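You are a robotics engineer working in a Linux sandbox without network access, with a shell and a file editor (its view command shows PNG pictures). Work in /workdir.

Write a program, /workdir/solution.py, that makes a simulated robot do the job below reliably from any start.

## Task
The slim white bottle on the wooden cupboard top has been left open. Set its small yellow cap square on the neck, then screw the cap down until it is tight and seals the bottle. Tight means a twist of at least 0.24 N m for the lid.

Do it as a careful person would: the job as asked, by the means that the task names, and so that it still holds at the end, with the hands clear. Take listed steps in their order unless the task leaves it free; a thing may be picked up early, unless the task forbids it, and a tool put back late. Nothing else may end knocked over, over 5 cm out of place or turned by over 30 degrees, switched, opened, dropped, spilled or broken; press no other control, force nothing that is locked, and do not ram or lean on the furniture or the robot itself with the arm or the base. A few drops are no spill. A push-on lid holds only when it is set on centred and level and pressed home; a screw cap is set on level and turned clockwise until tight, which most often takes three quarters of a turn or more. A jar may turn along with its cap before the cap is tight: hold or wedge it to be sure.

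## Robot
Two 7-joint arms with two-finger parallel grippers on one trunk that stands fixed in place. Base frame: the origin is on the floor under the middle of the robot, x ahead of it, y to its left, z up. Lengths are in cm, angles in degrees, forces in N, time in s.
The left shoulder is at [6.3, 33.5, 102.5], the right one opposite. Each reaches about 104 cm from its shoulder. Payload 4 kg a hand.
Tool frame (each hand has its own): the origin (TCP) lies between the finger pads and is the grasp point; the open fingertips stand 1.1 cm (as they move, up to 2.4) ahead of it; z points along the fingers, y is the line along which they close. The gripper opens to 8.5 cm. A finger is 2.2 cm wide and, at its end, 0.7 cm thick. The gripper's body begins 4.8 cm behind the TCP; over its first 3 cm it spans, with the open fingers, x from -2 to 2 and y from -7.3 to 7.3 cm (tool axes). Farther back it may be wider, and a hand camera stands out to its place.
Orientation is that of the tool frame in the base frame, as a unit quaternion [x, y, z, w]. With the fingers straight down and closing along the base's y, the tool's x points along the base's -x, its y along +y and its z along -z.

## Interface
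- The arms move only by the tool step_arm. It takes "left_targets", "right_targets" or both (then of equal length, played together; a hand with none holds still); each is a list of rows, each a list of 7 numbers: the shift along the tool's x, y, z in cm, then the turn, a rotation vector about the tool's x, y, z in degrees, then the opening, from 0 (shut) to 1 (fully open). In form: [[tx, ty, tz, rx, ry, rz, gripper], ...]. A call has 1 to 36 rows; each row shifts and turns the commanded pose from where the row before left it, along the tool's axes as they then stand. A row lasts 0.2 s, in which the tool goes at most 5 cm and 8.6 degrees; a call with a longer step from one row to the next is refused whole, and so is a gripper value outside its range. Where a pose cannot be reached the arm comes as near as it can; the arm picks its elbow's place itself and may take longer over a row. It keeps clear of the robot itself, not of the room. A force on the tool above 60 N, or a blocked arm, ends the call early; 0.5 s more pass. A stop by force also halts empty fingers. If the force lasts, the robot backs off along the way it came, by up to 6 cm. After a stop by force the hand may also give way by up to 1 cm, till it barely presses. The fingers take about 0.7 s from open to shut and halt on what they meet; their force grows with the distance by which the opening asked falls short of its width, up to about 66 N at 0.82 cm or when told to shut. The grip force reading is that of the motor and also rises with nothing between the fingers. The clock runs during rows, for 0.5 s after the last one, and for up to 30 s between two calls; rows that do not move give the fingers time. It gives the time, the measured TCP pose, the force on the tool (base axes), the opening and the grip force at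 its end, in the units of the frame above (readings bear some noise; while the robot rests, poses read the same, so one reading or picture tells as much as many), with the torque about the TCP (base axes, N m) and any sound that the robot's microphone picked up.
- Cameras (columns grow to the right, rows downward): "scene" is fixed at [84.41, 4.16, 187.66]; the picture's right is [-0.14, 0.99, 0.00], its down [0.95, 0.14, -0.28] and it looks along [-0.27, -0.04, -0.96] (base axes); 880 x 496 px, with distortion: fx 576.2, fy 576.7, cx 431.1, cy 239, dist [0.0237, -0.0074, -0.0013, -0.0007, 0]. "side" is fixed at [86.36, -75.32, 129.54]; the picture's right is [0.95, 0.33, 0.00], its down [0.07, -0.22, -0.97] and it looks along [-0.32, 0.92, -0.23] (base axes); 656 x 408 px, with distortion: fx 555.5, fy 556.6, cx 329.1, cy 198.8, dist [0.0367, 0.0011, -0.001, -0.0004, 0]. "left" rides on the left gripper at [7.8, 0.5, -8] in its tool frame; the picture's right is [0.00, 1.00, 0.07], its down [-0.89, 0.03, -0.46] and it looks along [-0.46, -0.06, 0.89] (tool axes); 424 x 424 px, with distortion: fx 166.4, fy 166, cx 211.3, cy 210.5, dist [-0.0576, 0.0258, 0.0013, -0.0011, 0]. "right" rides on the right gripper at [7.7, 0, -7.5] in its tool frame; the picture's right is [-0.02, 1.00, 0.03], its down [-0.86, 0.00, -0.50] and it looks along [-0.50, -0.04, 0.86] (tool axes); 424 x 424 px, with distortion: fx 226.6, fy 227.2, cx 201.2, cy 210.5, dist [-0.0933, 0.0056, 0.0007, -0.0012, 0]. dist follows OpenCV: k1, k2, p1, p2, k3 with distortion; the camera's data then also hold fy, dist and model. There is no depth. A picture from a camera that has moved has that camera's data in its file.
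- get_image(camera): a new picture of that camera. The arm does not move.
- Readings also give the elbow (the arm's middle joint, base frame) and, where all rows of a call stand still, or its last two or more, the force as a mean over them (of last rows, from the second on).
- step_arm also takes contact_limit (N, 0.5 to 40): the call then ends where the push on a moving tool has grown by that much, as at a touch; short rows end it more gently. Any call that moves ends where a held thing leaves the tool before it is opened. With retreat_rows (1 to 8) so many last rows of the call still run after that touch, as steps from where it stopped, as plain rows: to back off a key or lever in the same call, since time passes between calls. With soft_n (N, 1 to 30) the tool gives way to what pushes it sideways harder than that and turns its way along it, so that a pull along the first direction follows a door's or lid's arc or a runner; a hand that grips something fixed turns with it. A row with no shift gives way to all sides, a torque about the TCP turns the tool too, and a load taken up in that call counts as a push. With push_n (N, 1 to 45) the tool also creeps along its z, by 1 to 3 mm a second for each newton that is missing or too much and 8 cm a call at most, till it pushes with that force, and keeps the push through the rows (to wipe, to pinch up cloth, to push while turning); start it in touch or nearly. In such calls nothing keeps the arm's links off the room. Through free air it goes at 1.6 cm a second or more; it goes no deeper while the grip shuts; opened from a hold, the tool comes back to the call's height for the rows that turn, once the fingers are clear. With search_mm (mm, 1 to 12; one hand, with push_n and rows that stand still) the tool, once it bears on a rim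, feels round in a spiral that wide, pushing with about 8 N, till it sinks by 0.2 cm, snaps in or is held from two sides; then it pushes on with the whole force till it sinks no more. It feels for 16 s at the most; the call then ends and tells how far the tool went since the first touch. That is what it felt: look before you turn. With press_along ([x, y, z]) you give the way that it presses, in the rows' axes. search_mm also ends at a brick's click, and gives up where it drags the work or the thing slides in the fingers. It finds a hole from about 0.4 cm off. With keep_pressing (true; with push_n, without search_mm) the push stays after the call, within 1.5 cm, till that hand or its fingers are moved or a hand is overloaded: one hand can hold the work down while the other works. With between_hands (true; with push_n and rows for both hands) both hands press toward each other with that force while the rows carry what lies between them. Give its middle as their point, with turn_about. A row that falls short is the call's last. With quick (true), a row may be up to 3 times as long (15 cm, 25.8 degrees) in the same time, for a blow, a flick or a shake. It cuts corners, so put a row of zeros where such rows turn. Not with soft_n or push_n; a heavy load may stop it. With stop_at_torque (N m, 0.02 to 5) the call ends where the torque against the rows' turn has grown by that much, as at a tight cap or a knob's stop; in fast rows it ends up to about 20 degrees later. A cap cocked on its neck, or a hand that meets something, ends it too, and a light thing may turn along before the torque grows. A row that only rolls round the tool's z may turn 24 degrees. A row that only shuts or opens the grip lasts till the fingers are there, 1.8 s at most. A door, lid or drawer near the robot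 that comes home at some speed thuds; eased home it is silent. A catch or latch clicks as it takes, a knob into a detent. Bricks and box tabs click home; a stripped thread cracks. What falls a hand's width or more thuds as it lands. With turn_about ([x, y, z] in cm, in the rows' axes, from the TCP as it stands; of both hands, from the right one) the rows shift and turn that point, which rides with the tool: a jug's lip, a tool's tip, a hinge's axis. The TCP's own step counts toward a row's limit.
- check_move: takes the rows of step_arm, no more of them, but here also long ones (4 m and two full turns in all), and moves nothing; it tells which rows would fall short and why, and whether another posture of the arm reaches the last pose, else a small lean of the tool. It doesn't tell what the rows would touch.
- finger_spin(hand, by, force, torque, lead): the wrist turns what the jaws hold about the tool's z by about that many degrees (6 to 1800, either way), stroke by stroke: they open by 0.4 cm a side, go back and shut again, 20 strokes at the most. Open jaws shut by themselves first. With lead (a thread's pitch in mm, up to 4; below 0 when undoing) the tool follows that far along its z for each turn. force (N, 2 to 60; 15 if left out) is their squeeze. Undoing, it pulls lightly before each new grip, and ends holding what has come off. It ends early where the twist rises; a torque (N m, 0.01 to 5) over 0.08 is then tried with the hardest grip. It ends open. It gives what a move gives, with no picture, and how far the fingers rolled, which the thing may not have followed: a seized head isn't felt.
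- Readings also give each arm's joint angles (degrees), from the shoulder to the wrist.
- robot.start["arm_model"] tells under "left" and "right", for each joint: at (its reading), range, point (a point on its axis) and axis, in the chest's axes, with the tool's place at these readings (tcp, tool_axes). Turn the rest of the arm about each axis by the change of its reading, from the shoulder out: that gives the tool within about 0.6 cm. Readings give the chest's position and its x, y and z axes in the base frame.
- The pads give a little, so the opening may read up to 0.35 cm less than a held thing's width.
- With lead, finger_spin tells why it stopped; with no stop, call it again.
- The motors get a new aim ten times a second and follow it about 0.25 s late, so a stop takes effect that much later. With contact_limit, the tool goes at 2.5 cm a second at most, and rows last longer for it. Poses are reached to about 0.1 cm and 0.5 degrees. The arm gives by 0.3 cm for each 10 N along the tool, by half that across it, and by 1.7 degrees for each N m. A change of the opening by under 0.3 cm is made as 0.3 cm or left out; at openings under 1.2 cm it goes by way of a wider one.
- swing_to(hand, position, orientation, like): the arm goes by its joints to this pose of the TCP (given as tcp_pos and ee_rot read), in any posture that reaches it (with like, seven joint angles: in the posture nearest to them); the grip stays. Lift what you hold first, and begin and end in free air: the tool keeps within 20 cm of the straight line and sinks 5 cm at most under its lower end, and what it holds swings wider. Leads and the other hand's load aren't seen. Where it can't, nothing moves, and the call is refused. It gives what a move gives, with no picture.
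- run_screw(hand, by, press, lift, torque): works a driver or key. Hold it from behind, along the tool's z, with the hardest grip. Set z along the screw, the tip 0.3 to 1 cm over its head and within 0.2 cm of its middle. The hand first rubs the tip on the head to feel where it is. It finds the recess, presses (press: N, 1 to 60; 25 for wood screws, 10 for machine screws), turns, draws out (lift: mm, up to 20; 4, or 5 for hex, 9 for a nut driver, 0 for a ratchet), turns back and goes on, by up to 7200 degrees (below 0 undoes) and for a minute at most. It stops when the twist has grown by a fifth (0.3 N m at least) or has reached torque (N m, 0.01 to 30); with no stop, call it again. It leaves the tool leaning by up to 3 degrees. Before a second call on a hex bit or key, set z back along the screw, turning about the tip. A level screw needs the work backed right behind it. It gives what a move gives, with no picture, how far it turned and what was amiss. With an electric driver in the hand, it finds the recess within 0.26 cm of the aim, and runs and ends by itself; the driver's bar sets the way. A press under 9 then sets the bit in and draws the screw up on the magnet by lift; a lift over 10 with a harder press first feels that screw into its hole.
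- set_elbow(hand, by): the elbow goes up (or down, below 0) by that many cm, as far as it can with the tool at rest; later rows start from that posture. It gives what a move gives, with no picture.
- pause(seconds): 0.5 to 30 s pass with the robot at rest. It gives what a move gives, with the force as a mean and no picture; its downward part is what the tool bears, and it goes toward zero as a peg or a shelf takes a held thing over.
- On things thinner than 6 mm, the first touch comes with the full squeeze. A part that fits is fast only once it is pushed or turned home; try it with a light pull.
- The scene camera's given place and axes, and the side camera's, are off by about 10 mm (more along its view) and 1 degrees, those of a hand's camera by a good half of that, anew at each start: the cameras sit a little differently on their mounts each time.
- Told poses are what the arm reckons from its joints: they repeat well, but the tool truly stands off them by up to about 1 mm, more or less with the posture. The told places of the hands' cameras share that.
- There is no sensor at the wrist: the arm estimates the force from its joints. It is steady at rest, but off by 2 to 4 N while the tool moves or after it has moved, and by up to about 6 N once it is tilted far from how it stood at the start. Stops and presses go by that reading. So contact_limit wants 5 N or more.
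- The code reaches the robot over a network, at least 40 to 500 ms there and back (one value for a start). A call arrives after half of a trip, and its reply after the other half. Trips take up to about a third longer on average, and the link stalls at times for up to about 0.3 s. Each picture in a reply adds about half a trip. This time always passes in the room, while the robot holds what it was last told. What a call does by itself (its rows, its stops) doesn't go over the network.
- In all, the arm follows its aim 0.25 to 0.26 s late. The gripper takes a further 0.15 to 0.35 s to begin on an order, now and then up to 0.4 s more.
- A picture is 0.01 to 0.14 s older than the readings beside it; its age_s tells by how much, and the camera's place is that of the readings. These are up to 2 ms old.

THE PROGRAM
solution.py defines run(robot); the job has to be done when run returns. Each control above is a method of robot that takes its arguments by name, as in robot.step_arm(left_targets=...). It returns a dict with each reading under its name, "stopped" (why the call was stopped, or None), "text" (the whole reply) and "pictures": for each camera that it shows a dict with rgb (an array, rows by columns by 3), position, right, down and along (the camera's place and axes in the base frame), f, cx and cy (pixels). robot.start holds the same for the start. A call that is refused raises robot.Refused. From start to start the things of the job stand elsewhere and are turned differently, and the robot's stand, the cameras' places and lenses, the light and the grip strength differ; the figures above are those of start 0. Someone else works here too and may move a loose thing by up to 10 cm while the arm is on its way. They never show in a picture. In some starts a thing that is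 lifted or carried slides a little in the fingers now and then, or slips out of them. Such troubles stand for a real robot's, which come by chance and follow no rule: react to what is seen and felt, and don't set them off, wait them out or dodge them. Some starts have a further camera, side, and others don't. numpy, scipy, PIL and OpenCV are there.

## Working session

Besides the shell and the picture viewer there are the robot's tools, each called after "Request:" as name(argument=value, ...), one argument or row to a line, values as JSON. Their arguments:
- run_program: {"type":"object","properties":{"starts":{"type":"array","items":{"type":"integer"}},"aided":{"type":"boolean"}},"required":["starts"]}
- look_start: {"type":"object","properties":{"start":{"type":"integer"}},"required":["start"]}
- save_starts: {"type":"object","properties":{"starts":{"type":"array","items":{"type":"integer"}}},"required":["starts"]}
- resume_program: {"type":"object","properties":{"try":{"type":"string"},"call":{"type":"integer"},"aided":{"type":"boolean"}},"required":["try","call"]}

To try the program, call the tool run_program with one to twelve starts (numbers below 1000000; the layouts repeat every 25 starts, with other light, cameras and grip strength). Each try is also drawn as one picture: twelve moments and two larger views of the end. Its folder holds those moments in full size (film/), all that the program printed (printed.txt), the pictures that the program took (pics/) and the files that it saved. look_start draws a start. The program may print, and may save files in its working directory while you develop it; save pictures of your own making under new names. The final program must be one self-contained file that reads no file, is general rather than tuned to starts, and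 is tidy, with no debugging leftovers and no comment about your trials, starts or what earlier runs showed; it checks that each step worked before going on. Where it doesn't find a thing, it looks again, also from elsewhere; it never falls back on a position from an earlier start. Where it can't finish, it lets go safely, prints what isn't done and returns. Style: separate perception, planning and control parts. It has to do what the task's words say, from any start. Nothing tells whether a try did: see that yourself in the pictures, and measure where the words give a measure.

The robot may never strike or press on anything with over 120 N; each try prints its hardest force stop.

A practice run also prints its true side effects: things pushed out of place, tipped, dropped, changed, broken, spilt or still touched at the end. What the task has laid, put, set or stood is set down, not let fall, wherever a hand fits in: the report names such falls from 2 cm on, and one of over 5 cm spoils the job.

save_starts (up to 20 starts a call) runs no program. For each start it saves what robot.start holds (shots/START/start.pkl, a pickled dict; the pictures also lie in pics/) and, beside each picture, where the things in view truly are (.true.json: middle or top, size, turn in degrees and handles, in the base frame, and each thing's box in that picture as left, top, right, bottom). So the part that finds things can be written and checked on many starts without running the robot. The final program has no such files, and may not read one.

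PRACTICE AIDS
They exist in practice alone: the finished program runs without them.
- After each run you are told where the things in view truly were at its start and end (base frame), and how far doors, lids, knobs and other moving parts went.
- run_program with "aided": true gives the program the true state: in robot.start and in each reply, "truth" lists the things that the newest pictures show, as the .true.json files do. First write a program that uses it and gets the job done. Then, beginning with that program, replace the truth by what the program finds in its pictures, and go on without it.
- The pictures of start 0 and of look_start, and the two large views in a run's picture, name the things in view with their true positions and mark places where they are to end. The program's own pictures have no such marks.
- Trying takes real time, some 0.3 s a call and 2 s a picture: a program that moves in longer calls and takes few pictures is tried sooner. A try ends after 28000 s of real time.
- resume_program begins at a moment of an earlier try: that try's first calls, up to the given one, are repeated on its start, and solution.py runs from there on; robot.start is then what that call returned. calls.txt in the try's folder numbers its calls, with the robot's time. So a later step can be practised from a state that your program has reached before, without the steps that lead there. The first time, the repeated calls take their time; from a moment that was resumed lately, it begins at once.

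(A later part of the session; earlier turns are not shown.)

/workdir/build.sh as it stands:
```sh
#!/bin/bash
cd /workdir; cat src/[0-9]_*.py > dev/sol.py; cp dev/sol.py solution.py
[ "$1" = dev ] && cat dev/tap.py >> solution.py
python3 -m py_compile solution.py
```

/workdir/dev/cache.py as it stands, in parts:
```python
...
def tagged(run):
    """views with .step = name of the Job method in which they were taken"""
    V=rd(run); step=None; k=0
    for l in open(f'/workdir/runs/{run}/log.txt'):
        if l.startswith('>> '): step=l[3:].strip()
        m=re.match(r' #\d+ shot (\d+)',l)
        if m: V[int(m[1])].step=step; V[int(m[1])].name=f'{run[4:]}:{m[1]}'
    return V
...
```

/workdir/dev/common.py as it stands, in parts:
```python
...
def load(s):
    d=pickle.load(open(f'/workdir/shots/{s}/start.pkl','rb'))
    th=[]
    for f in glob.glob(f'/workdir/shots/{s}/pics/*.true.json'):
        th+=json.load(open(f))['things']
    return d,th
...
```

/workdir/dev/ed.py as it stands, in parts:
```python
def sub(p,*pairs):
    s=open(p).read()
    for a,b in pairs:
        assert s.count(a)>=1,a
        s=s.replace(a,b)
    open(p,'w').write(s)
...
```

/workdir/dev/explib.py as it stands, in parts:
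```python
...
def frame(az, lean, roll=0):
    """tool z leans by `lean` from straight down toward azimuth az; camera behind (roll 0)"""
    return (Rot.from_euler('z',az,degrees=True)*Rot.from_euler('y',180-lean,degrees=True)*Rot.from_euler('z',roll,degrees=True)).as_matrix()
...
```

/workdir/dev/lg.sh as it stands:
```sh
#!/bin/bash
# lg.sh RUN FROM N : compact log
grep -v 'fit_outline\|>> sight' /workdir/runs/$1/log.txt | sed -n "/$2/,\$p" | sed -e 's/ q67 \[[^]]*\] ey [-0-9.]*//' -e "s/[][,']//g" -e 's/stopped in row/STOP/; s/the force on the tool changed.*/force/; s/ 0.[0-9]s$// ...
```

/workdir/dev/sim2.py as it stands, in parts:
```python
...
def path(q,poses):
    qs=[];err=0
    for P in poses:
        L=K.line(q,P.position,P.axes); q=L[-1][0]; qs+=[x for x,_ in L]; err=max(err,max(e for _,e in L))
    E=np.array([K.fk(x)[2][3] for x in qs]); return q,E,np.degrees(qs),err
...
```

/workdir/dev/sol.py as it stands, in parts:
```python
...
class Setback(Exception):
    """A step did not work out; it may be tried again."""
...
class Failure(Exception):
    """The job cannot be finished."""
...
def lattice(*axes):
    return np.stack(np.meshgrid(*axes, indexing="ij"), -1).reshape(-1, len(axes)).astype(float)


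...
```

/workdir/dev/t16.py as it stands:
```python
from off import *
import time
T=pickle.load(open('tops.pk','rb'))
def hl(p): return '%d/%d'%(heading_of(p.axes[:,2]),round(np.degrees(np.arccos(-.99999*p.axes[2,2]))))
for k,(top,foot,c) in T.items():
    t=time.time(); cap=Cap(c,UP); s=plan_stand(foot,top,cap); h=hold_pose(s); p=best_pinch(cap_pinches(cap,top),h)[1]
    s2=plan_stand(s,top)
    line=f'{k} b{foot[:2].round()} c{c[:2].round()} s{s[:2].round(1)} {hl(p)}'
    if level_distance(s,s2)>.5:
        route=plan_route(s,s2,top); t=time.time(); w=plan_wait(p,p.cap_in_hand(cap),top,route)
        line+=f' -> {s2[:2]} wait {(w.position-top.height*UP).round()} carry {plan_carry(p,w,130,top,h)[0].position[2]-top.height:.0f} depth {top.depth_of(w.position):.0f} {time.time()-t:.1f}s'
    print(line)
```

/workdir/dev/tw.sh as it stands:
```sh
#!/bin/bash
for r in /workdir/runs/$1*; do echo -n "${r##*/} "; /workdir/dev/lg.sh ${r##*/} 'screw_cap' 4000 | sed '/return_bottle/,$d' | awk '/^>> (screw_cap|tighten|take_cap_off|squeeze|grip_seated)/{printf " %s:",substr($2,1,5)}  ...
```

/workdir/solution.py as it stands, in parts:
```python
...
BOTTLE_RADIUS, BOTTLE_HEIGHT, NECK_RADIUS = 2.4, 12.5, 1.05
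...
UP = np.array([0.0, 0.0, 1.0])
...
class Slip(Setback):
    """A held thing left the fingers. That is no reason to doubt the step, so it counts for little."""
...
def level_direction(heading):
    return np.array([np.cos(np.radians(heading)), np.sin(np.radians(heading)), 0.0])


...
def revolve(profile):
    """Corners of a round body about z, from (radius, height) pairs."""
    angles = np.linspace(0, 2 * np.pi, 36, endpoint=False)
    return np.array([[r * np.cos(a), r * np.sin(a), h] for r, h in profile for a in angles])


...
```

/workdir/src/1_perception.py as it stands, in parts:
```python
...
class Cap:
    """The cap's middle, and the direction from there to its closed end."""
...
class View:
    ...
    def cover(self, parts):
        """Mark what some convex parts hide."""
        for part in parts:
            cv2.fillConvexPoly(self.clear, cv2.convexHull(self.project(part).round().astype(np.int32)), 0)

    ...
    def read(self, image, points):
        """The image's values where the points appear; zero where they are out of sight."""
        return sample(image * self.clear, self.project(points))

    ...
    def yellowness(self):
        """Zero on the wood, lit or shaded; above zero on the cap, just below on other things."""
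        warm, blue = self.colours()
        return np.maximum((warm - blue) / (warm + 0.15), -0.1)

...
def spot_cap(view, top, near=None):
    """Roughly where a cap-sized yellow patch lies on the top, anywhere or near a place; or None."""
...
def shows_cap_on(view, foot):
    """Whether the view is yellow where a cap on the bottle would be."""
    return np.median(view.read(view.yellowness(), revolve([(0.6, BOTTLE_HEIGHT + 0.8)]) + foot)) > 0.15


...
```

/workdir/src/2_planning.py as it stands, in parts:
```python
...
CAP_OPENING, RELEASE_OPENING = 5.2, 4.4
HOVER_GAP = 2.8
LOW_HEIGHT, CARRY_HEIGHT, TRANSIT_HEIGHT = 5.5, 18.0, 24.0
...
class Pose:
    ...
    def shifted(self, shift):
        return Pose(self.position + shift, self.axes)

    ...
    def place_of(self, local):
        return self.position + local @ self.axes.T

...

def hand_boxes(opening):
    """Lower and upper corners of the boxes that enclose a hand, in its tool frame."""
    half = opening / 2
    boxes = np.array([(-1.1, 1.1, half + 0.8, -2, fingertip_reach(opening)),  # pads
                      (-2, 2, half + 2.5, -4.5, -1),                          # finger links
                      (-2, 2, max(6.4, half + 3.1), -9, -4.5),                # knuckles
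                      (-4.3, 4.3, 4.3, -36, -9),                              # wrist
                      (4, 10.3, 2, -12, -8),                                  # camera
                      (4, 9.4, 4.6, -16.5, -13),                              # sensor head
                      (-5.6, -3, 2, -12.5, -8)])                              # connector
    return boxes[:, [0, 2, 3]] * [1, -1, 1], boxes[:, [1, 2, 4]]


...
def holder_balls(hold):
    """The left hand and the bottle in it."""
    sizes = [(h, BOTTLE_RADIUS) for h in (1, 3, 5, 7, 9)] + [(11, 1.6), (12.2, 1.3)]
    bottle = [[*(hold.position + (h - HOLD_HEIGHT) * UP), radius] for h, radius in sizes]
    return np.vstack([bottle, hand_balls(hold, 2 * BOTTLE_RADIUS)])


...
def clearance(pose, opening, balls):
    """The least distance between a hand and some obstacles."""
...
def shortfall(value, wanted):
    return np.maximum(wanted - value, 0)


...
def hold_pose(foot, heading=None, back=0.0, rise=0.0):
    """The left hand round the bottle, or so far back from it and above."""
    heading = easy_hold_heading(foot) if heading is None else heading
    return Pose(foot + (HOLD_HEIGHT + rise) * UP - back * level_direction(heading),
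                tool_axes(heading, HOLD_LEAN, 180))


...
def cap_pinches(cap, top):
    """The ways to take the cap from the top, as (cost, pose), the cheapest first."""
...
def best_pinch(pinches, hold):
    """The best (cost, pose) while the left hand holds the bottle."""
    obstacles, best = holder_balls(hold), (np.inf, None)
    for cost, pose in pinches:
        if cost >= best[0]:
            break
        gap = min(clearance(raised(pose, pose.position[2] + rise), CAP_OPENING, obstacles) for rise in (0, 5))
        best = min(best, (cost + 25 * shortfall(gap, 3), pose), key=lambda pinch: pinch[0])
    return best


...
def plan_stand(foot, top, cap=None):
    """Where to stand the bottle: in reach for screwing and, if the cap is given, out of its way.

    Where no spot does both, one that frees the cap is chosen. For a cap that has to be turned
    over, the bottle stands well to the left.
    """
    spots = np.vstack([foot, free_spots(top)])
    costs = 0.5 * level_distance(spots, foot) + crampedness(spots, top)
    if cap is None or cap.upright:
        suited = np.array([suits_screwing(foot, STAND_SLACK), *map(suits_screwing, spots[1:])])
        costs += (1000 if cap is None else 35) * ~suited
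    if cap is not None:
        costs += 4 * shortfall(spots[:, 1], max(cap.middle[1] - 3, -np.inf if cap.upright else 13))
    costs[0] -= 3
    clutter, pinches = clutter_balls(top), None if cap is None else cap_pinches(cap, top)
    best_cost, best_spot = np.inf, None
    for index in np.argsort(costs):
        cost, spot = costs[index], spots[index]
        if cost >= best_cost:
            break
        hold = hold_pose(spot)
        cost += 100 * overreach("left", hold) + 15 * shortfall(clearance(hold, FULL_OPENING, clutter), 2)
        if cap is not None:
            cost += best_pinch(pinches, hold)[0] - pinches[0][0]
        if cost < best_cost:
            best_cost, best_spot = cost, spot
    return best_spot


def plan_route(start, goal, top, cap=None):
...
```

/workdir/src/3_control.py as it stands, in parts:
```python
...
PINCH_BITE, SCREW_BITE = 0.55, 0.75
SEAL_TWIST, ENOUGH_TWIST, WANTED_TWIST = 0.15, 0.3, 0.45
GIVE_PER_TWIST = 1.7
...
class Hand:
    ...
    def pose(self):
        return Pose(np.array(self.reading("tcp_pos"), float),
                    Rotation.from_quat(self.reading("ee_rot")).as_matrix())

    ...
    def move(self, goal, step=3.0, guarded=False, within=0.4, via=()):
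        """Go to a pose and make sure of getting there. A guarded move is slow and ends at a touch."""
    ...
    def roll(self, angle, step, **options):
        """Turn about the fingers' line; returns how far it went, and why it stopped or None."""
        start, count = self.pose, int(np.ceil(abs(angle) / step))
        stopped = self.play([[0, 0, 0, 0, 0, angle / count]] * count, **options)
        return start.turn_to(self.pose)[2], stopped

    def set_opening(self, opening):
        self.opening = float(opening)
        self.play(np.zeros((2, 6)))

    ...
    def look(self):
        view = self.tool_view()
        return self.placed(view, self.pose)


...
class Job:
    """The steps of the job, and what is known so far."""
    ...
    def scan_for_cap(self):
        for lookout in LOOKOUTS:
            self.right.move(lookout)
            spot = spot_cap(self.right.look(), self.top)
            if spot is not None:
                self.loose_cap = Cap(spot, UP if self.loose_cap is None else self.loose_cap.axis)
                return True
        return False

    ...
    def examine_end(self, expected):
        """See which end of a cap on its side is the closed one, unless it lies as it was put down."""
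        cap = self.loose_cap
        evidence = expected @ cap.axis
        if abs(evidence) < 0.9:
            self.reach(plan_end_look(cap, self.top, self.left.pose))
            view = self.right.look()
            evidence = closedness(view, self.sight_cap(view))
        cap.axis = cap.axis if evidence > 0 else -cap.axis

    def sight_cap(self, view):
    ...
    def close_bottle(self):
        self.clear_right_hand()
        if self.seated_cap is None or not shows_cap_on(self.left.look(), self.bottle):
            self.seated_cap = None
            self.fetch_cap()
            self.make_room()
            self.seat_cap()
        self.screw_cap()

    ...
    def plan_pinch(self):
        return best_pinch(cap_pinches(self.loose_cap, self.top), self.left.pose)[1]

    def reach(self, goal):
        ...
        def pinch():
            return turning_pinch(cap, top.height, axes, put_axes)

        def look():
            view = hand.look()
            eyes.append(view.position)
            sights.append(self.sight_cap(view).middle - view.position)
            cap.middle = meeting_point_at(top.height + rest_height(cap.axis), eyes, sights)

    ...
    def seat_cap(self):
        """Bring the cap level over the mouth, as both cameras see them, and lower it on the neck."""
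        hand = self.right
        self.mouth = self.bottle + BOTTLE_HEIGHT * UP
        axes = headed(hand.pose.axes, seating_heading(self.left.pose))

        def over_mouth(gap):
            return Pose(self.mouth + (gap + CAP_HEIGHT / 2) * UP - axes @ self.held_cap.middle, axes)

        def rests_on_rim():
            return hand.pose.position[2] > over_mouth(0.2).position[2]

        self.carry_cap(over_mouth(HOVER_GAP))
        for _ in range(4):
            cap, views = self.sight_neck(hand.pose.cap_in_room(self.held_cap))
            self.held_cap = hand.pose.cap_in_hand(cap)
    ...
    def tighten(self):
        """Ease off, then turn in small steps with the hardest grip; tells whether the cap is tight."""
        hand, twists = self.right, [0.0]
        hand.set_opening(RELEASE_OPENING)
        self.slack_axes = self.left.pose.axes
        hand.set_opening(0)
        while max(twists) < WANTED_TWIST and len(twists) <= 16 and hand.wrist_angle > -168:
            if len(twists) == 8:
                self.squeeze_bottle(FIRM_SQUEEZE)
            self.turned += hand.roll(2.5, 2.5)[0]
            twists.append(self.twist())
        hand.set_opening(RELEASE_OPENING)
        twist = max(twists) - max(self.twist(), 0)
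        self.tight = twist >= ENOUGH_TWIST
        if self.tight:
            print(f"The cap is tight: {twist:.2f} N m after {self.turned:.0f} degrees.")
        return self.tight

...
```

View /workdir/runs/032_start54/film.png

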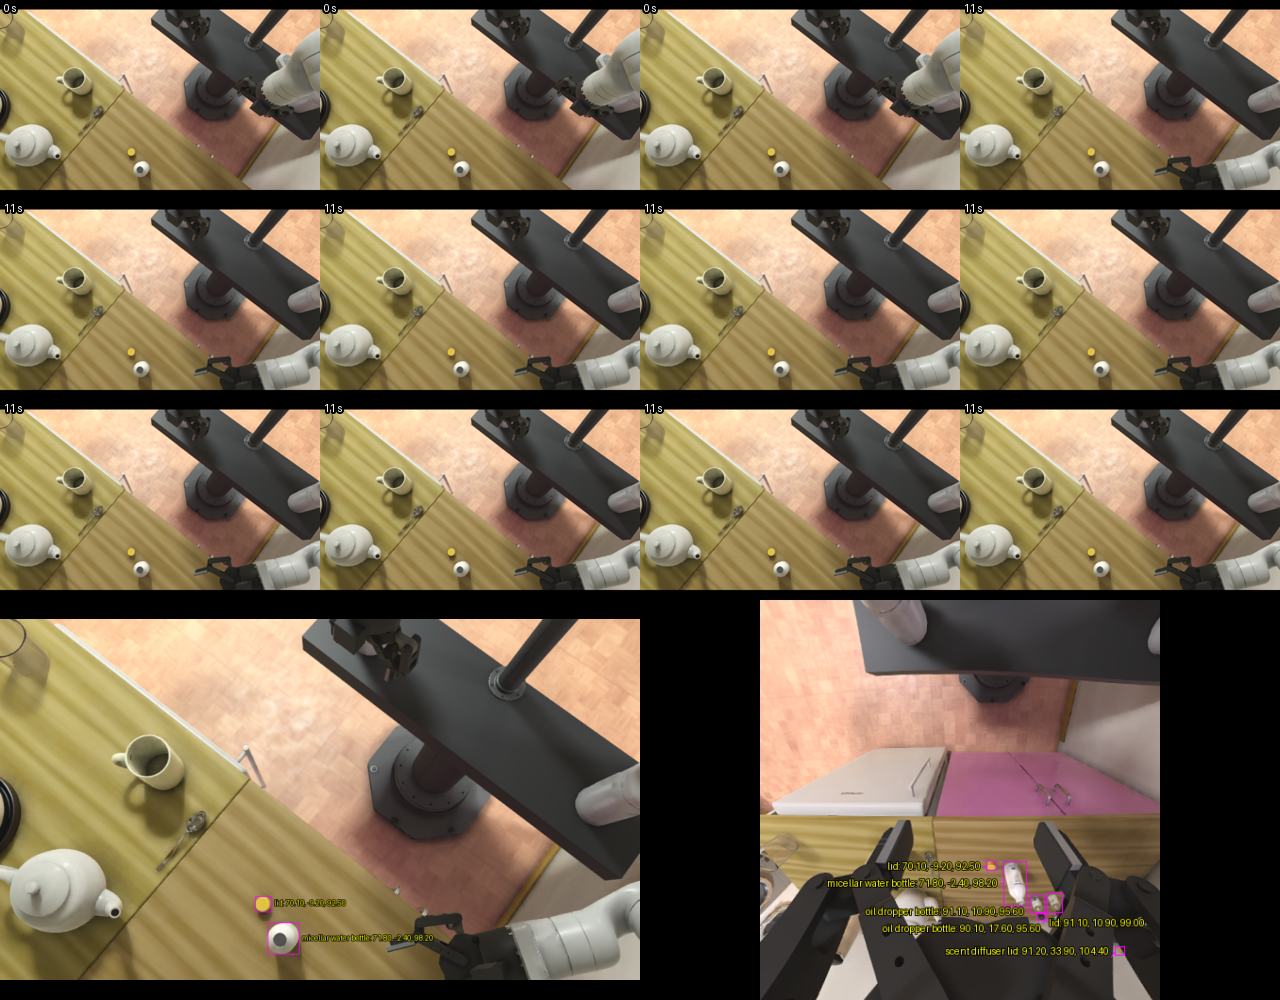

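View /workdir/runs/032_start57/film.png

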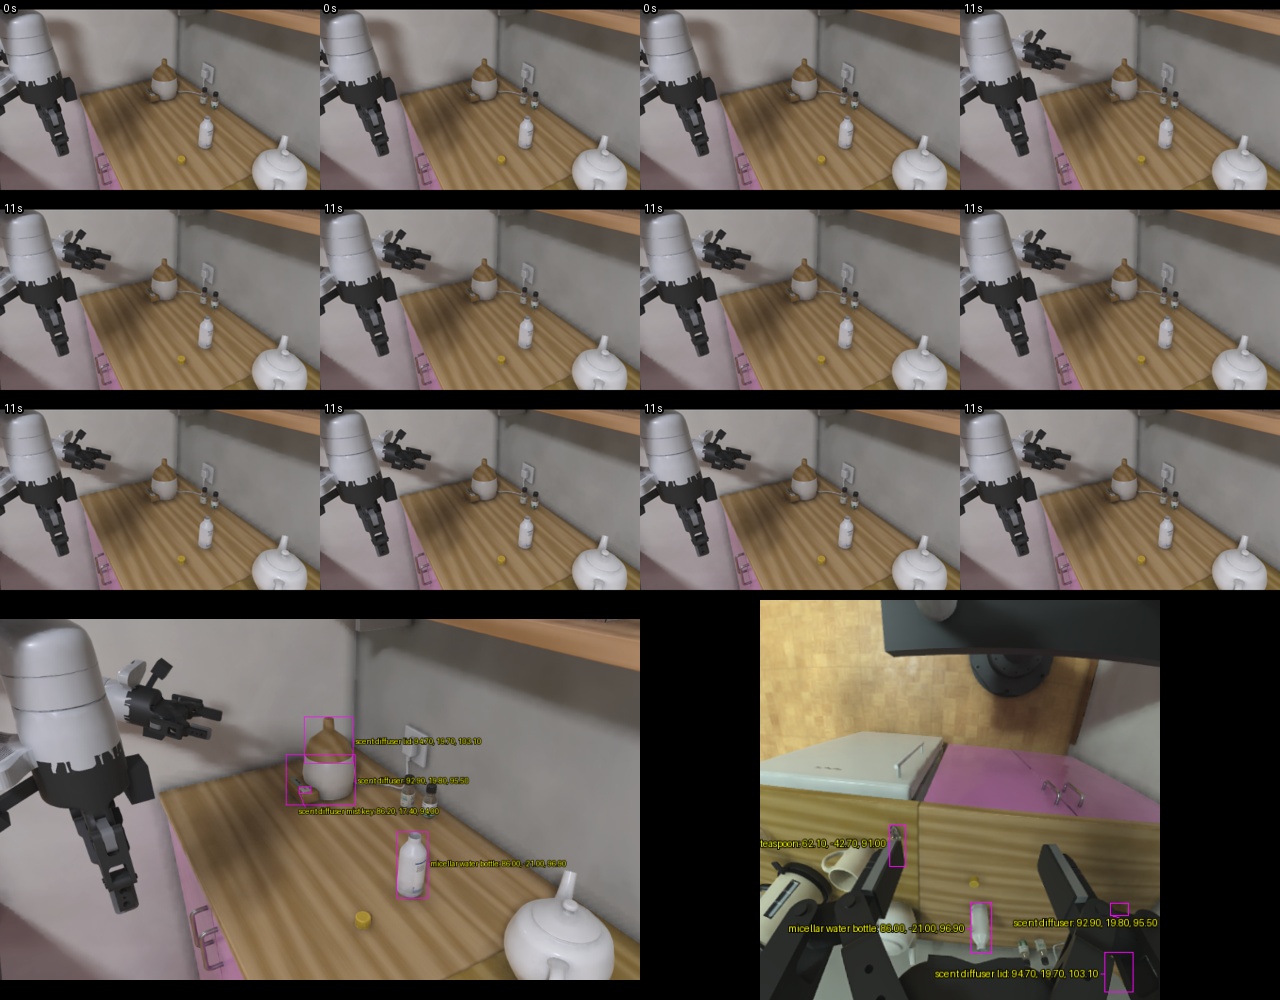

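```bash
cd /workdir/dev; cat > e.py <<'EOF'
from ed import *
V='../src/1_perception.py'; P='../src/2_planning.py'; C='../src/3_control.py'
sub(V,('''    """Whether the view is yellow where a cap on the bottle would be."""
    return np.median(view.read(view.yellowness(), revolve([(0.6, BOTTLE_HEIGHT + 0.8)]) + foot)) > 0.15''',
'''    """Whether the view is yellow where the bottle's mouth is."""
    return np.median(view.read(view.yellowness(), revolve([(0.5, BOTTLE_HEIGHT)]) + foot)) > 0.15'''))
sub(C,('''        if self.seated_cap is None or not shows_cap_on(self.left.look(), self.bottle):
''','''        self.mouth = self.bottle + BOTTLE_HEIGHT * UP
        if shows_cap_on(self.left.look(), self.bottle):
            self.seated_cap = self.seated_cap or Cap(self.mouth + SEATED_RISE * UP, UP)
        else:
'''),
('''        if self.tight:
            print''','''        if self.tight:
            print'''),
("len(twists) <= 16 and","len(twists) <= 24 and"),("len(twists) == 8:","len(twists) == 12:"),
("hand.roll(2.5, 2.5)[0]","hand.roll(1.5, 1.5)[0]"),
("0.15, 0.3, 0.45","0.15, 0.32, 0.43"))
sub(P,("HOVER_GAP = 2.8","HOVER_GAP, SEATED_RISE = 2.8, 0.6"))
EOF
python3 e.py; cat > drop2.py <<'EOF'


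_neck = Job.sight_neck
def _drop(self, guess):
    if getattr(self, 'ndrop', 0) >= 1: return _neck(self, guess)
    self.ndrop = 1
    rng = np.random.default_rng(int(self.home[0].sum() * 1000))
    d = rng.uniform(0, 1.1) ** 2 * level_direction(rng.uniform(0, 360)) - rng.uniform(0, 1.5) * UP; print('TEST drop', d)
    self.right.move(self.right.pose.shifted(d))
    self.right.set_opening(3.3)
    raise Slip("test drop")
Job.sight_neck = _drop
EOF
cd ..; ./build.sh dev; cat dev/drop2.py >> solution.py; cd dev; cat > v.py <<'EOF'
from cache import *
for r in sorted(glob.glob('/workdir/runs/031*')):
    r=os.path.basename(r); V=tagged(r); out=[]
    for v in V:
        if v.side=='left' and v.step=='straighten_bottle':
            out.append(np.median(v.read(v.yellowness(), revolve([(0.5, BOTTLE_HEIGHT)]) + v.pose.position-7.5*UP)))
    print(r,np.array(out))
EOF
python3 v.py
```

```text
031_start52 [-0.1  -0.1   0.57]
031_start53 [-0.1   0.35]
031_start54 [-0.1  -0.1   0.45]
031_start55 [-0.1   0.78]
031_start56 [-0.02  0.48]
031_start57 [-0.1   0.61]
031_start58 [-0.1   0.45]
031_start59 [-0.1   0.41]
031_start60 [-0.1  -0.1   0.54]
031_start61 [-0.1   0.64]
031_start62 [-0.1   0.41]
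031_start63 [-0.1  -0.1   0.54]
```

Request:
run_program(
  starts=[52,53,55,56,58,60],
  aided=true,
)

```text
start 52: the program ran to its end; ended at 269 s after 156 calls; force stops 0; side effects: none; picture: runs/033_start52/film.png
truly, at the start (base frame, cm): micellar water bottle middle [67.0, 5.4, 97.3], turned 44.0 degrees; teaspoon middle [66.4, -25.9, 91.3], turned 172.0 degrees; mug middle [68.0, -35.2, 95.4], turned -40.0 degrees; lid middle [74.5, -7.2, 91.5], turned 95.0 degrees
truly, at the end (base frame, cm): micellar water bottle middle [67.0, 5.3, 97.3], turned 44.0 degrees; lid middle [67.0, 5.3, 103.4], turned -148.0 degrees; lid middle [78.3, 17.6, 98.1], turned -78.0 degrees; lid middle [77.4, 24.4, 98.1], turned -121.0 degrees; oil dropper bottle middle [78.3, 17.6, 94.6], turned -78.0 degrees; oil dropper bottle middle [77.4, 24.4, 94.6], turned -121.0 degrees; scent diffuser mist key middle [77.7, 37.2, 94.3], slid to -0.0 (shut 0.0, open 0.2); scent diffuser lid middle [85.7, 40.6, 103.4], turned to -0.0 degrees (shut 0.0, open 80.0); scent diffuser middle [83.9, 40.5, 95.8], turned -87.0 degrees; teaspoon middle [66.4, -25.9, 91.3], turned 172.0 degrees; mug middle [68.0, -35.2, 95.4], turned -40.0 degrees; mint tea box middle [98.4, 11.2, 145.6], turned -92.0 degrees; camomile box middle [97.4, 22.9, 145.6], turned -90.0 degrees
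truly, parts that move: scent diffuser mist key slides from 0 (shut) to 2 (open) mm: -0 at the start, -0 to -0 on the way, -0 at the end; scent diffuser lid turns from 0 (shut) to 80 (open) degrees: -0 at the start, -0 to -0 on the way, -0 at the end
TEST drop [ 0.   -0.   -0.12]
Trying again: test drop
The cap is tight: 0.58 N m after 618 degrees.
Done: the bottle stands closed in its place.

start 53: the program ran to its end; ended at 177 s after 103 calls; force stops 0; side effects: none; picture: runs/033_start53/film.png
truly, at the start (base frame, cm): micellar water bottle middle [56.9, -15.5, 97.7], turned -128.0 degrees; teaspoon middle [56.1, -35.9, 91.7], turned -180.0 degrees; mug middle [54.4, -45.6, 95.8], turned -80.0 degrees; lid middle [75.2, -10.4, 91.9], turned 65.0 degrees
truly, at the end (base frame, cm): micellar water bottle middle [56.9, -15.6, 97.7], turned -136.0 degrees; lid middle [56.9, -15.6, 103.8], turned 109.0 degrees; lid middle [81.0, 6.0, 98.5], turned -82.0 degrees; lid middle [82.9, 10.8, 98.5], turned -151.0 degrees; oil dropper bottle middle [81.0, 6.0, 95.0], turned -82.0 degrees; oil dropper bottle middle [82.9, 10.8, 95.0], turned -151.0 degrees; scent diffuser mist key middle [84.3, 24.7, 94.7], slid to -0.0 (shut 0.0, open 0.2); scent diffuser lid middle [92.8, 26.7, 103.8], turned to -0.0 degrees (shut 0.0, open 80.0); scent diffuser middle [91.1, 26.9, 96.2], turned -96.0 degrees; teaspoon middle [56.1, -35.9, 91.7], turned -180.0 degrees
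truly, parts that move: scent diffuser mist key slides from 0 (shut) to 2 (open) mm: -0 at the start, -0 to -0 on the way, -0 at the end; scent diffuser lid turns from 0 (shut) to 80 (open) degrees: -0 at the start, -0 to -0 on the way, -0 at the end
TEST drop [ 0.03  0.17 -0.51]
Trying again: test drop
The cap is tight: 0.56 N m after 278 degrees.
Done: the bottle stands closed in its place.

start 55: the program ran to its end; ended at 209 s after 106 calls; force stops 0; side effects: none; picture: runs/033_start55/film.png
truly, at the start (base frame, cm): micellar water bottle middle [84.3, -19.4, 96.9], turned -2.0 degrees; teaspoon middle [62.5, -38.1, 90.9], turned 139.0 degrees
truly, at the end (base frame, cm): micellar water bottle middle [84.3, -19.3, 96.9], turned -1.0 degrees; scent diffuser mist key middle [85.2, 25.2, 93.9], slid to -0.0 (shut 0.0, open 0.2); scent diffuser lid middle [93.3, 28.3, 103.0], turned to -0.0 degrees (shut 0.0, open 80.0); scent diffuser middle [91.6, 28.3, 95.4], turned -89.0 degrees; lid middle [84.3, -19.3, 103.0], turned -150.0 degrees; lid middle [100.3, 7.9, 97.7], turned -49.0 degrees; lid middle [100.6, 2.7, 97.7], turned -95.0 degrees; oil dropper bottle middle [100.3, 7.9, 94.2], turned -49.0 degrees
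truly, parts that move: scent diffuser mist key slides from 0 (shut) to 2 (open) mm: -0 at the start, -0 to -0 on the way, -0 at the end; scent diffuser lid turns from 0 (shut) to 80 (open) degrees: -0 at the start, -0 to -0 on the way, -0 at the end
TEST drop [-0.01 -0.01 -0.93]
Trying again: test drop
The cap is tight: 0.71 N m after 273 degrees.
Done: the bottle stands closed in its place.

start 56: the program ran to its end; ended at 258 s after 140 calls; force stops 0; side effects: none; picture: runs/033_start56/film.png
truly, at the start (base frame, cm): micellar water bottle middle [89.9, -15.8, 97.3], turned 10.0 degrees; teaspoon middle [59.2, -30.1, 91.4], turned 158.0 degrees; mug middle [60.4, -45.7, 95.4], turned -98.0 degrees; lid middle [74.3, -13.8, 91.6], turned 82.0 degrees
truly, at the end (base frame, cm): micellar water bottle middle [89.8, -15.9, 97.3], turned 6.0 degrees; scent diffuser mist key middle [84.3, 28.2, 94.4], slid to -0.0 (shut 0.0, open 0.2); scent diffuser lid middle [92.7, 30.7, 103.5], turned to -0.0 degrees (shut 0.0, open 80.0); scent diffuser middle [90.9, 30.8, 95.9], turned -93.0 degrees; lid middle [99.1, 9.4, 98.1], turned -57.0 degrees; lid middle [98.3, 3.8, 98.1], turned -77.0 degrees; teaspoon middle [59.2, -30.1, 91.4], turned 158.0 degrees; lid middle [89.8, -15.9, 103.4], turned -177.0 degrees; oil dropper bottle middle [99.1, 9.4, 94.7], turned -57.0 degrees; oil dropper bottle middle [98.3, 3.8, 94.7], turned -77.0 degrees
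truly, parts that move: scent diffuser mist key slides from 0 (shut) to 2 (open) mm: -0 at the start, -0 to -0 on the way, -0 at the end; scent diffuser lid turns from 0 (shut) to 80 (open) degrees: -0 at the start, -0 to -0 on the way, -0 at the end
TEST drop [-0.04 -0.06 -1.14]
Trying again: test drop
Trying again: the cap sits askew on the neck
The cap is tight: 0.73 N m after 272 degrees.
Done: the bottle stands closed in its place.

start 58: the program ran to its end; ended at 193 s after 98 calls; force stops 0; side effects: none; picture: runs/033_start58/film.png
truly, at the start (base frame, cm): micellar water bottle middle [76.2, -17.6, 98.4], turned -46.0 degrees; lid middle [66.1, -19.1, 92.7], turned 83.0 degrees; teaspoon middle [58.2, -34.1, 92.5], turned 176.0 degrees; lid middle [87.3, 4.9, 99.2], turned -119.0 degrees
truly, at the end (base frame, cm): micellar water bottle middle [76.2, -17.7, 98.4], turned -47.0 degrees; scent diffuser mist key middle [81.1, 24.6, 95.5], slid to -0.0 (shut 0.0, open 0.2); lid middle [87.3, 4.9, 99.2], turned -119.0 degrees; scent diffuser lid middle [89.6, 26.8, 104.6], turned to -0.0 degrees (shut 0.0, open 80.0); lid middle [89.7, 10.4, 99.2], turned -125.0 degrees; oil dropper bottle middle [87.3, 4.9, 95.8], turned -119.0 degrees; oil dropper bottle middle [89.7, 10.4, 95.8], turned -125.0 degrees; scent diffuser middle [87.8, 27.0, 97.0], turned -95.0 degrees; lid middle [76.2, -17.7, 104.5], turned 177.0 degrees; teaspoon middle [58.2, -34.1, 92.5], turned 176.0 degrees; scent diffuser plug middle [107.5, 16.2, 103.3], turned -95.0 degrees
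truly, parts that move: scent diffuser mist key slides from 0 (shut) to 2 (open) mm: -0 at the start, -0 to -0 on the way, -0 at the end; scent diffuser lid turns from 0 (shut) to 80 (open) degrees: -0 at the start, -0 to -0 on the way, -0 at the end
TEST drop [ 0.02  0.01 -1.18]
Trying again: test drop
The cap is tight: 0.75 N m after 272 degrees.
Done: the bottle stands closed in its place.

start 60: the program ran to its end; ended at 672 s after 378 calls; force stops 0; side effects: none; picture: runs/033_start60/film.png
truly, at the start (base frame, cm): micellar water bottle middle [77.8, 10.6, 97.4], turned -45.0 degrees; teaspoon middle [56.9, -28.3, 91.4], turned -162.0 degrees; lid middle [71.1, -1.5, 91.6], turned 41.0 degrees
truly, at the end (base frame, cm): micellar water bottle middle [77.9, 10.6, 97.4], turned -47.0 degrees; lid middle [68.2, 26.9, 91.6], turned -29.0 degrees; lid middle [87.2, 19.2, 98.2], turned -139.0 degrees; lid middle [88.1, 12.5, 98.2], turned -117.0 degrees; oil dropper bottle middle [87.2, 19.2, 94.7], turned -139.0 degrees; oil dropper bottle middle [88.1, 12.5, 94.7], turned -117.0 degrees; scent diffuser mist key middle [84.3, 33.0, 94.4], slid to -0.0 (shut 0.0, open 0.2); scent diffuser lid middle [92.6, 35.5, 103.5], turned to -0.0 degrees (shut 0.0, open 80.0); teaspoon middle [56.9, -28.3, 91.4], turned -162.0 degrees; scent diffuser middle [90.9, 35.6, 95.9], turned -94.0 degrees
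truly, parts that move: scent diffuser mist key slides from 0 (shut) to 2 (open) mm: -0 at the start, -0 to -0 on the way, -0 at the end; scent diffuser lid turns from 0 (shut) to 80 (open) degrees: -0 at the start, -0 to -0 on the way, -0 at the end; kettle lid turns from 0 (shut) to 82 (open) degrees: -0 at the start, -0 to -0 on the way, -0 at the end
Trying again: a held thing left the fingers
TEST drop [ 0.01  0.64 -0.89]
Trying again: test drop
Trying again: the cap is not where it was
Trying again: the cap is not where it was
Trying again: the cap is not where it was
Trying again: the cap is not where it was
Trying again: the cap is not where it was
Trying again: the cap is not where it was
Trying again: the cap is not where it was
Trying again: the cap is not where it was
Trying again: the cap is not where it was
Trying again: the cap is not where it was
Trying again: the cap is not where it was
Not done: the cap is not on the bottle (the cap is not where it was).
```

```bash
cd /workdir; dev/tw.sh 033; dev/lg.sh 033_start60 'test drop' 110 | cut -c1-130
```

```text
033_start52  screw: grip_: .13 .16 .14 .14 -.01 -.05 -.00 -.04 -.13 -.04 grip_: .08 S tight: -.01 -.01 -.01 .10 .06 .02 .02 .06 .10 .06 .02 squee: -.00 .06 .06 .06 .04 .06 .10 .10 -.01 -.01 .06 -.01 .06 .11 grip_: .05 .00 .00 -.00 -.00 -.00 .07 S tight: .32 .64 .06
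033_start53  screw: grip_: .02 -.00 .03 .00 .03 .03 .11 .11 .22 tight: .28 .28 .28 .26 .39 .56 -.00
033_start55  screw: grip_: -.04 -.04 -.04 -.04 .02 -.00 -.04 -.00 -.00 S tight: .34 .71 -.04
033_start56  screw: grip_: take_: S S S screw: grip_: -.06 -.00 .04 -.00 -.00 .04 -.02 .03 .16 tight: .34 .73 -.02
033_start58  screw: grip_: .07 .01 .01 .00 .00 .02 -.04 .02 .17 tight: .40 .79 .04
033_start60 

  ! seat_cap Slip(test drop)
  ! close_bottle Slip(test drop)
>> close_bottle
>> clear_right_hand
 #197 R 355.1 61.68 -4.34 108.02 F -0.6 -0.4 -0.2 w 5.24 0.1
>> reach
 #198 R 358.0 50.04 -11.93 128.03 F -0.7 1.2 -0.5 w 5.24 0.1
 #199 shot 58 left (mic 62.1 -5.1 97.4 -68.0 0) (lid 60.8 -1.9 100.6 136.0 141)
  = shows_cap_on False
>> fetch_cap
>> seek_cap
>> scan_for_cap
 #200 R 359.4 50.02 -12.02 128.01 F 0.1 1.3 -0.9 w 5.24 0.1
 #201 shot 59 right (mic 62.1 -5.1 97.4 -68.0 0) (lid 60.8 -1.9 100.6 136.0 141)
  = spot_cap 66.8   1.   91.85
  = scan_for_cap True
>> make_room
  = plan_stand 64.   14.   90.75 1.0s
  = plan_route (62.1  -5.02 90.75 60.    2.   90.75 64.   14.   90.75)
  = plan_wait Pose( 50.02 -12.02 128.01 hd 4 lean 24)
 #202 R 361.8 50.02 -12.01 128.0 F 0.2 1.4 -0.7 w 5.24 0.1
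>> carry_bottle
 #203 L 363.5 62.06 -5.06 99.49 F 2.6 0.9 -2.1 w 4.35 28.3
 #204 L 367.3 59.98 2.03 99.67 F 2.4 1.6 -3.3 w 4.35 27.9
 #205 L 373.2 63.97 14.04 99.52 F 1.4 -0.6 -2.0 w 4.35 28.3
>> straighten_bottle
 #206 shot 60 left (mic 64.0 14.0 98.6 -54.0 0) (lid 61.9 16.8 101.8 150.0 141)
  = measure_bottle_tilt 0.84
 #207 L 376.9 64.02 13.99 98.24 F 1.4 0.9 1.9 w 4.35 27.7
>> regrip_bottle
>> release_bottle
 #208 L 379.0 64.02 14.0 98.23 F 1.2 1.1 -0.8 w 8.51 0.0
 #209 shot 61 left (mic 64.1 14.0 97.4 -54.0 0) (lid 62.0 16.8 100.5 151.0 141)
  = fit_bottle 63.98 14.08 90.78
>> grip_bottle
 #210 L 380.5 63.9 14.06 98.15 F 0.9 0.9 -0.7 w 8.51 0.1
 #211 L 381.6 63.94 14.14 98.27 F 1.9 0.9 -0.8 w 8.51 0.0
>> squeeze_bottle
 #212 L 383.7 63.98 14.14 98.29 F 1.9 0.9 -1.4 w 4.41 13.6
 #213 L 385.5 63.97 14.14 98.29 F 1.9 0.9 -1.5 w 4.35 30.0
>> examine_cap
  = plan_pinch Pose(66.48  0.92 93.65 hd 14 lean 20)
>> reach
 #214 R 388.6 61.13 -0.38 108.78 F -0.3 1.5 -0.7 w 5.24 0.1
 #215 shot 62 right (mic 64.1 14.0 97.4 -53.0 0) (lid 62.0 16.9 100.5 158.0 134)
 #216 R 390.7 61.08 -0.24 108.8 F 0.0 0.6 -1.9 w 5.24 0.1
 #217 shot 63 right (mic 64.1 14.0 97.4 -53.0 0) (lid 62.0 16.9 100.5 158.0 134)
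 #218 R 393.1 61.1 -0.34 108.82 F -0.8 -0.7 -1.1 w 5.24 0.0
 #219 shot 64 right (mic 64.1 14.0 97.4 -53.0 0) (lid 62.0 16.9 100.5 158.0 134)
 #220 R 396.5 61.2 -0.41 108.74 F 0.3 0.5 -0.2 w 5.24 0.1
  = spot_cap None
  = spot_cap None
  = spot_cap None
  = find_cap_lie None
  ! examine_cap Setback(the cap is not where it was)
  ! fetch_cap Setback(the cap is not where it was)
  ! close_bottle Setback(the cap is not where it was)
>> close_bottle
>> clear_right_hand
 #221 R 397.6 61.17 -0.37 108.76 F 0.4 0.7 -0.1 w 5.24 0.1
>> reach
 #222 R 400.7 49.9 -12.04 127.94 F 0.7 1.4 -0.8 w 5.24 0.1
 #223 shot 65 left (mic 64.1 14.0 97.4 -53.0 0) (lid 62.0 16.9 100.5 158.0 134)
  = shows_cap_on False
>> fetch_cap
>> seek_cap
>> scan_for_cap
 #224 R 402.0 50.03 -11.97 128.01 F -1.5 0.9 -1.0 w 5.24 0.0
 #225 shot 66 right (mic 64.1 14.0 97.4 -53.0 0) (lid 62.0 16.9 100.5 158.0 134)
  = spot_cap 68.   25.8  91.88
  = scan_for_cap True
>> make_room
  = plan_stand 72.   23.   90.78
  = plan_route (63.98 14.08 90.78 70.   20.   90.78 72.   23.   90.78)
  = plan_wait Pose( 50.03 -11.97 128.01 hd 5 lean 24)
 #226 R 404.0 50.02 -11.98 128.02 F -1.5 1.0 -0.9 w 5.24 0.1
>> carry_bottle
 #227 L 405.6 63.95 14.09 99.53 F 1.6 0.9 -1.5 w 4.35 29.9
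 #228 L 409.9 70.01 20.07 99.52 F 1.4 1.3 -2.7 w 4.35 30.6
 #229 L 412.2 71.97 23.0 99.6 F 0.2 1.8 -2.5 w 4.35 30.2
>> straighten_bottle
 #230 shot 67 left (mic 72.1 22.9 98.7 -43.0 0) (lid 69.5 25.4 101.9 168.0 134)
  = measure_bottle_tilt 0.00
 #231 L 415.9 71.97 22.97 98.28 F 1.8 -0.1 1.1 w 4.35 29.5
>> regrip_bottle
>> release_bottle
 #232 L 417.6 71.97 22.97 98.13 F 2.5 1.8 -1.8 w 8.51 0.1
 #233 shot 68 left (mic 72.1 22.9 97.4 -43.0 0) (lid 69.5 25.4 100.4 170.0 137)
  = fit_bottle 72.06 22.91 90.77
>> grip_bottle
 #234 L 419.1 72.06 22.93 98.23 F 2.0 1.7 -1.9 w 8.51 0.1
>> squeeze_bottle
 #235 L 421.0 72.04 22.94 98.26 F 1.6 1.8 -1.6 w 4.41 16.4
 #236 L 422.8 72.03 22.94 98.26 F 2.0 1.7 -1.8 w 4.35 29.1
>> examine_cap
  = plan_pinch Pose(67.42 25.48 93.54 hd 29 lean 41)
>> reach
 #237 R 427.1 62.45 22.96 109.16 F -3.9 -0.1 4.7 w 5.28 1.7
 #238 R 428.2 62.44 22.96 109.14 F -4.9 -0.1 8.3 w 5.32 2.9
 #239 R 429.3 62.4 22.89 109.16 F -4.6 1.5 10.6 w 5.32 4.0
 #240 shot 69 right (mic 72.2 22.9 97.4 -43.0 0) (lid 68.2 26.9 91.6 -29.0 0)
 #241 R 431.7 62.95 22.55 108.06 F -1.0 1.1 -0.3 w 5.24 0.0
 #242 shot 70 right (mic 72.2 22.9 97.4 -43.0 0) (lid 68.2 26.9 91.6 -29.0 0)
 #243 R 433.8 62.81 22.56 108.06 F -0.2 0.5 -0.9 w 5.24 0.0
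 #244 shot 71 right (mic 72.2 22.9 97.4 -43.0 0) (lid 68.2 26.9 91.6 -29.0 0)
 #245 R 437.3 62.96 22.45 108.13 F 0.2 -0.2 -0.8 w 5.24 0.0
  = spot_cap 66.8  25.8  91.87
  = spot_cap None
  = spot_cap None
```

```bash
cd /workdir/dev; cat > e.py <<'EOF'
from ed import *
V='../src/1_perception.py'; P='../src/2_planning.py'; C='../src/3_control.py'
sub(P,('''def hand_boxes(opening):''','''# Where a fallen cap can lodge on the left hand, in its tool frame.
HAND_LEDGE = lattice([0.5, 4.5], [-6.5, 6.5], [-10, -1])


def hand_boxes(opening):'''),
('''

# Where a fallen''','''
# Where a fallen'''),
('''    """The best (cost, pose) while the left hand holds the bottle."""''','''    """The best (cost, pose) while the left hand holds the bottle; the pose is None if there is no room."""'''),
('''for rise in (0, 5))
        best = min(best, (cost + 25 * shortfall(gap, 3), pose), key=lambda pinch: pinch[0])''','''for rise in (0, 5, 15))
        if gap > 1:
            best = min(best, (cost + 25 * shortfall(gap, 3), pose), key=lambda pinch: pinch[0])'''),
('''            best_cost, best_spot = cost, spot
    return best_spot''','''            best_cost, best_spot = cost, spot
    if best_spot is None:
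        raise Failure("the cap lies where the hands would be in each other's way")
    return best_spot'''))
sub(C,('''            spot = spot_cap(self.right.look(), self.top)
''','''            view = self.right.look()
            view.cover([self.left.pose.place_of(HAND_LEDGE)])
            spot = spot_cap(view, self.top)
'''),
('''        return best_pinch(cap_pinches(self.loose_cap, self.top), self.left.pose)[1]
''','''        _, pose = best_pinch(cap_pinches(self.loose_cap, self.top), self.left.pose)
        if pose is None:
            raise Setback("the left hand is in the way of the cap")
        return pose
'''),
('''            self.turned += hand.roll(1.5, 1.5)[0]
''','''            self.turned += hand.roll(2 * GIVE_PER_TWIST * (WANTED_TWIST + 0.15 - twists[-1]), 3)[0]
'''))
EOF
python3 e.py; cd ..; ./build.sh dev; cd dev; cat > t17.py <<'EOF'
from off import *
import time
T=pickle.load(open('tops.pk','rb'))
top,foot,c=T[10]; s0=plan_stand(foot,top); print(s0,top.front)
for x in (92,84,76,68,60,53):
    line=f'{x}: '
    for y in (24,18,12,6,0,-10,-20):
        cap=Cap(np.array([x,y,top.height+.9]),UP); t=time.time()
        try:
            s=plan_stand(s0,top,cap); h=hold_pose(s); p=best_pinch(cap_pinches(cap,top),h)[1]
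            line+=f'({s[0]:.0f},{s[1]:3.0f}) g{clearance(p,5.2,holder_balls(h)):4.1f} {time.time()-t:2.0f}s | '
        except Failure as e: line+=f'{str(e)[8:22]} {time.time()-t:2.0f}s | '
    print(line)
EOF
python3 t17.py; python3 t16.py | cut -c1-75 | head -30
```

```text
0 b[87. -4.] c[ 76. -13.] s[61. -4.] 1/20
1 b[59.  3.] c[72. -2.] s[63.  9.] 10/20 -> [63. -8.] wait [ 69. -21.   6.]
21 b[73.  7.] c[82.  5.] s[70. 15.] 12/34 -> [62. -5.] wait [73.  3. 26.] c
2 b[67.  5.] c[74. -7.] s[58.  2.] 5/20
4 b[71. -2.] c[70. -9.] s[59. -1.] 5/20 -> [63. -8.] wait [ 68. -22.   6.] 
5 b[ 84. -19.] c[ 77. -18.] s[63. -8.] -2/20
6 b[ 90. -16.] c[ 74. -14.] s[62. -5.] 0/20
7 b[ 86. -21.] c[ 73. -23.] s[ 65. -12.] -6/20
8 b[ 76. -18.] c[ 66. -19.] s[61. -6.] -1/20
10 b[78. 10.] c[71. -2.] s[76. 11.] 11/20 -> [62. -5.] wait [ 69. -18.   6.
11 b[ 88. -19.] c[ 71. -21.] s[63. -9.] -3/20
12 b[73. -4.] c[ 75. -19.] s[64. -9.] -3/20
13 b[93.  4.] c[68. -0.] s[55.  6.] 12/20 -> [58.  2.] wait [ 66. -14.   6.
14 b[68. -1.] c[70. -8.] s[58.  0.] 6/20
15 b[85.  4.] c[75.  5.] s[54.  6.] 13/27 -> [58.  1.] wait [ 66. -12.   6.
16 b[78. 10.] c[76.  2.] s[55.  6.] 12/27 -> [60. -1.] wait [ 66. -15.   6.
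17 b[81.  9.] c[64. -5.] s[55.  5.] 11/20
18 b[54.  6.] c[ 78. -11.] s[61. -3.] 2/20
20 b[60.  5.] c[69.  5.] s[59. 14.] 15/20 -> [58.  1.] wait [ 65. -12.   6.
22 b[68.  3.] c[67. -7.] s[57.  2.] 8/20
9 b[ 84. -12.] c[ 72. -15.] s[62. -6.] 0/20
3 b[ 57. -16.] c[ 75. -10.] s[60. -2.] 3/20
19 b[63.  9.] c[74.  7.] s[62. 14.] 15/27 -> [ 64. -11.] wait [66.  4. 26.]Traceback (most recent call last):
  File "/workdir/dev/t17.py", line 4, in <module>
    top,foot,c=T[10]; s0=plan_stand(foot,top); print(s0,top.front)
               ~^^^^
KeyError: 10
```

```bash
cd /workdir/dev; sed -i "s/T\[10\]/T['10']/" t17.py; python3 t17.py
```

```text
[63.   -7.   90.82] [51.5   0.07]
92: is out of the   0s | is out of the   0s | is out of the   0s | is out of the   0s | is out of the   0s | (63, -7) g 6.8  0s | (63, -7) g 9.8  0s | 
84: is out of the   0s | is out of the   0s | is out of the   0s | (57,  3) g 4.7  0s | (60, -3) g 3.5  0s | (61, -7) g 3.3  0s | (63, -7) g 7.1  0s | 
76: is out of the   0s | (62, 25) g 3.2  0s | (64, 21) g 3.4  0s | (64, 14) g 3.1  0s | (56,  4) g 2.7  0s | (60, -2) g 3.1  0s | (63, -7) g 5.5  0s | 
68: (58, -8) g 3.2  1s | (80, 25) g 3.0  1s | (71, 24) g 3.1  1s | (65, 19) g 3.5  1s | (63, 12) g 3.0  1s | (59,  0) g 3.0  0s | (63, -7) g 3.5  0s | 
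60: (79, 25) g 1.2  1s | (78, 22) g 3.0  1s | (75, 16) g 3.1  1s | (75,  9) g 3.2  1s | (73,  4) g 3.0  1s | (57,  3) g 3.6  1s | (63, -7) g 3.3  0s | 
53: (78, 25) g 3.1  0s | (76, 17) g 3.1  0s | (73, 10) g 3.0  0s | (71,  4) g 3.2  0s | (69, -1) g 3.2  1s | (59,  0) g 3.1  0s | (63, -7) g 5.8  0s | 
```

```bash
cd /workdir; sed -i 's/rng.uniform(0, 1.1) \*\* 2 \* level_direction(rng.uniform(0, 360)) - rng.uniform(0, 1.5) \* UP/rng.uniform(0.6, 2.5) * level_direction(heading_of(self.left.pose.axes[:, 2]) + 180 + rng.uniform(-60, 60))/' dev/drop2.py; ./build.sh dev; cat dev/drop2.py >> solution.py
```

```text
(no output)
```

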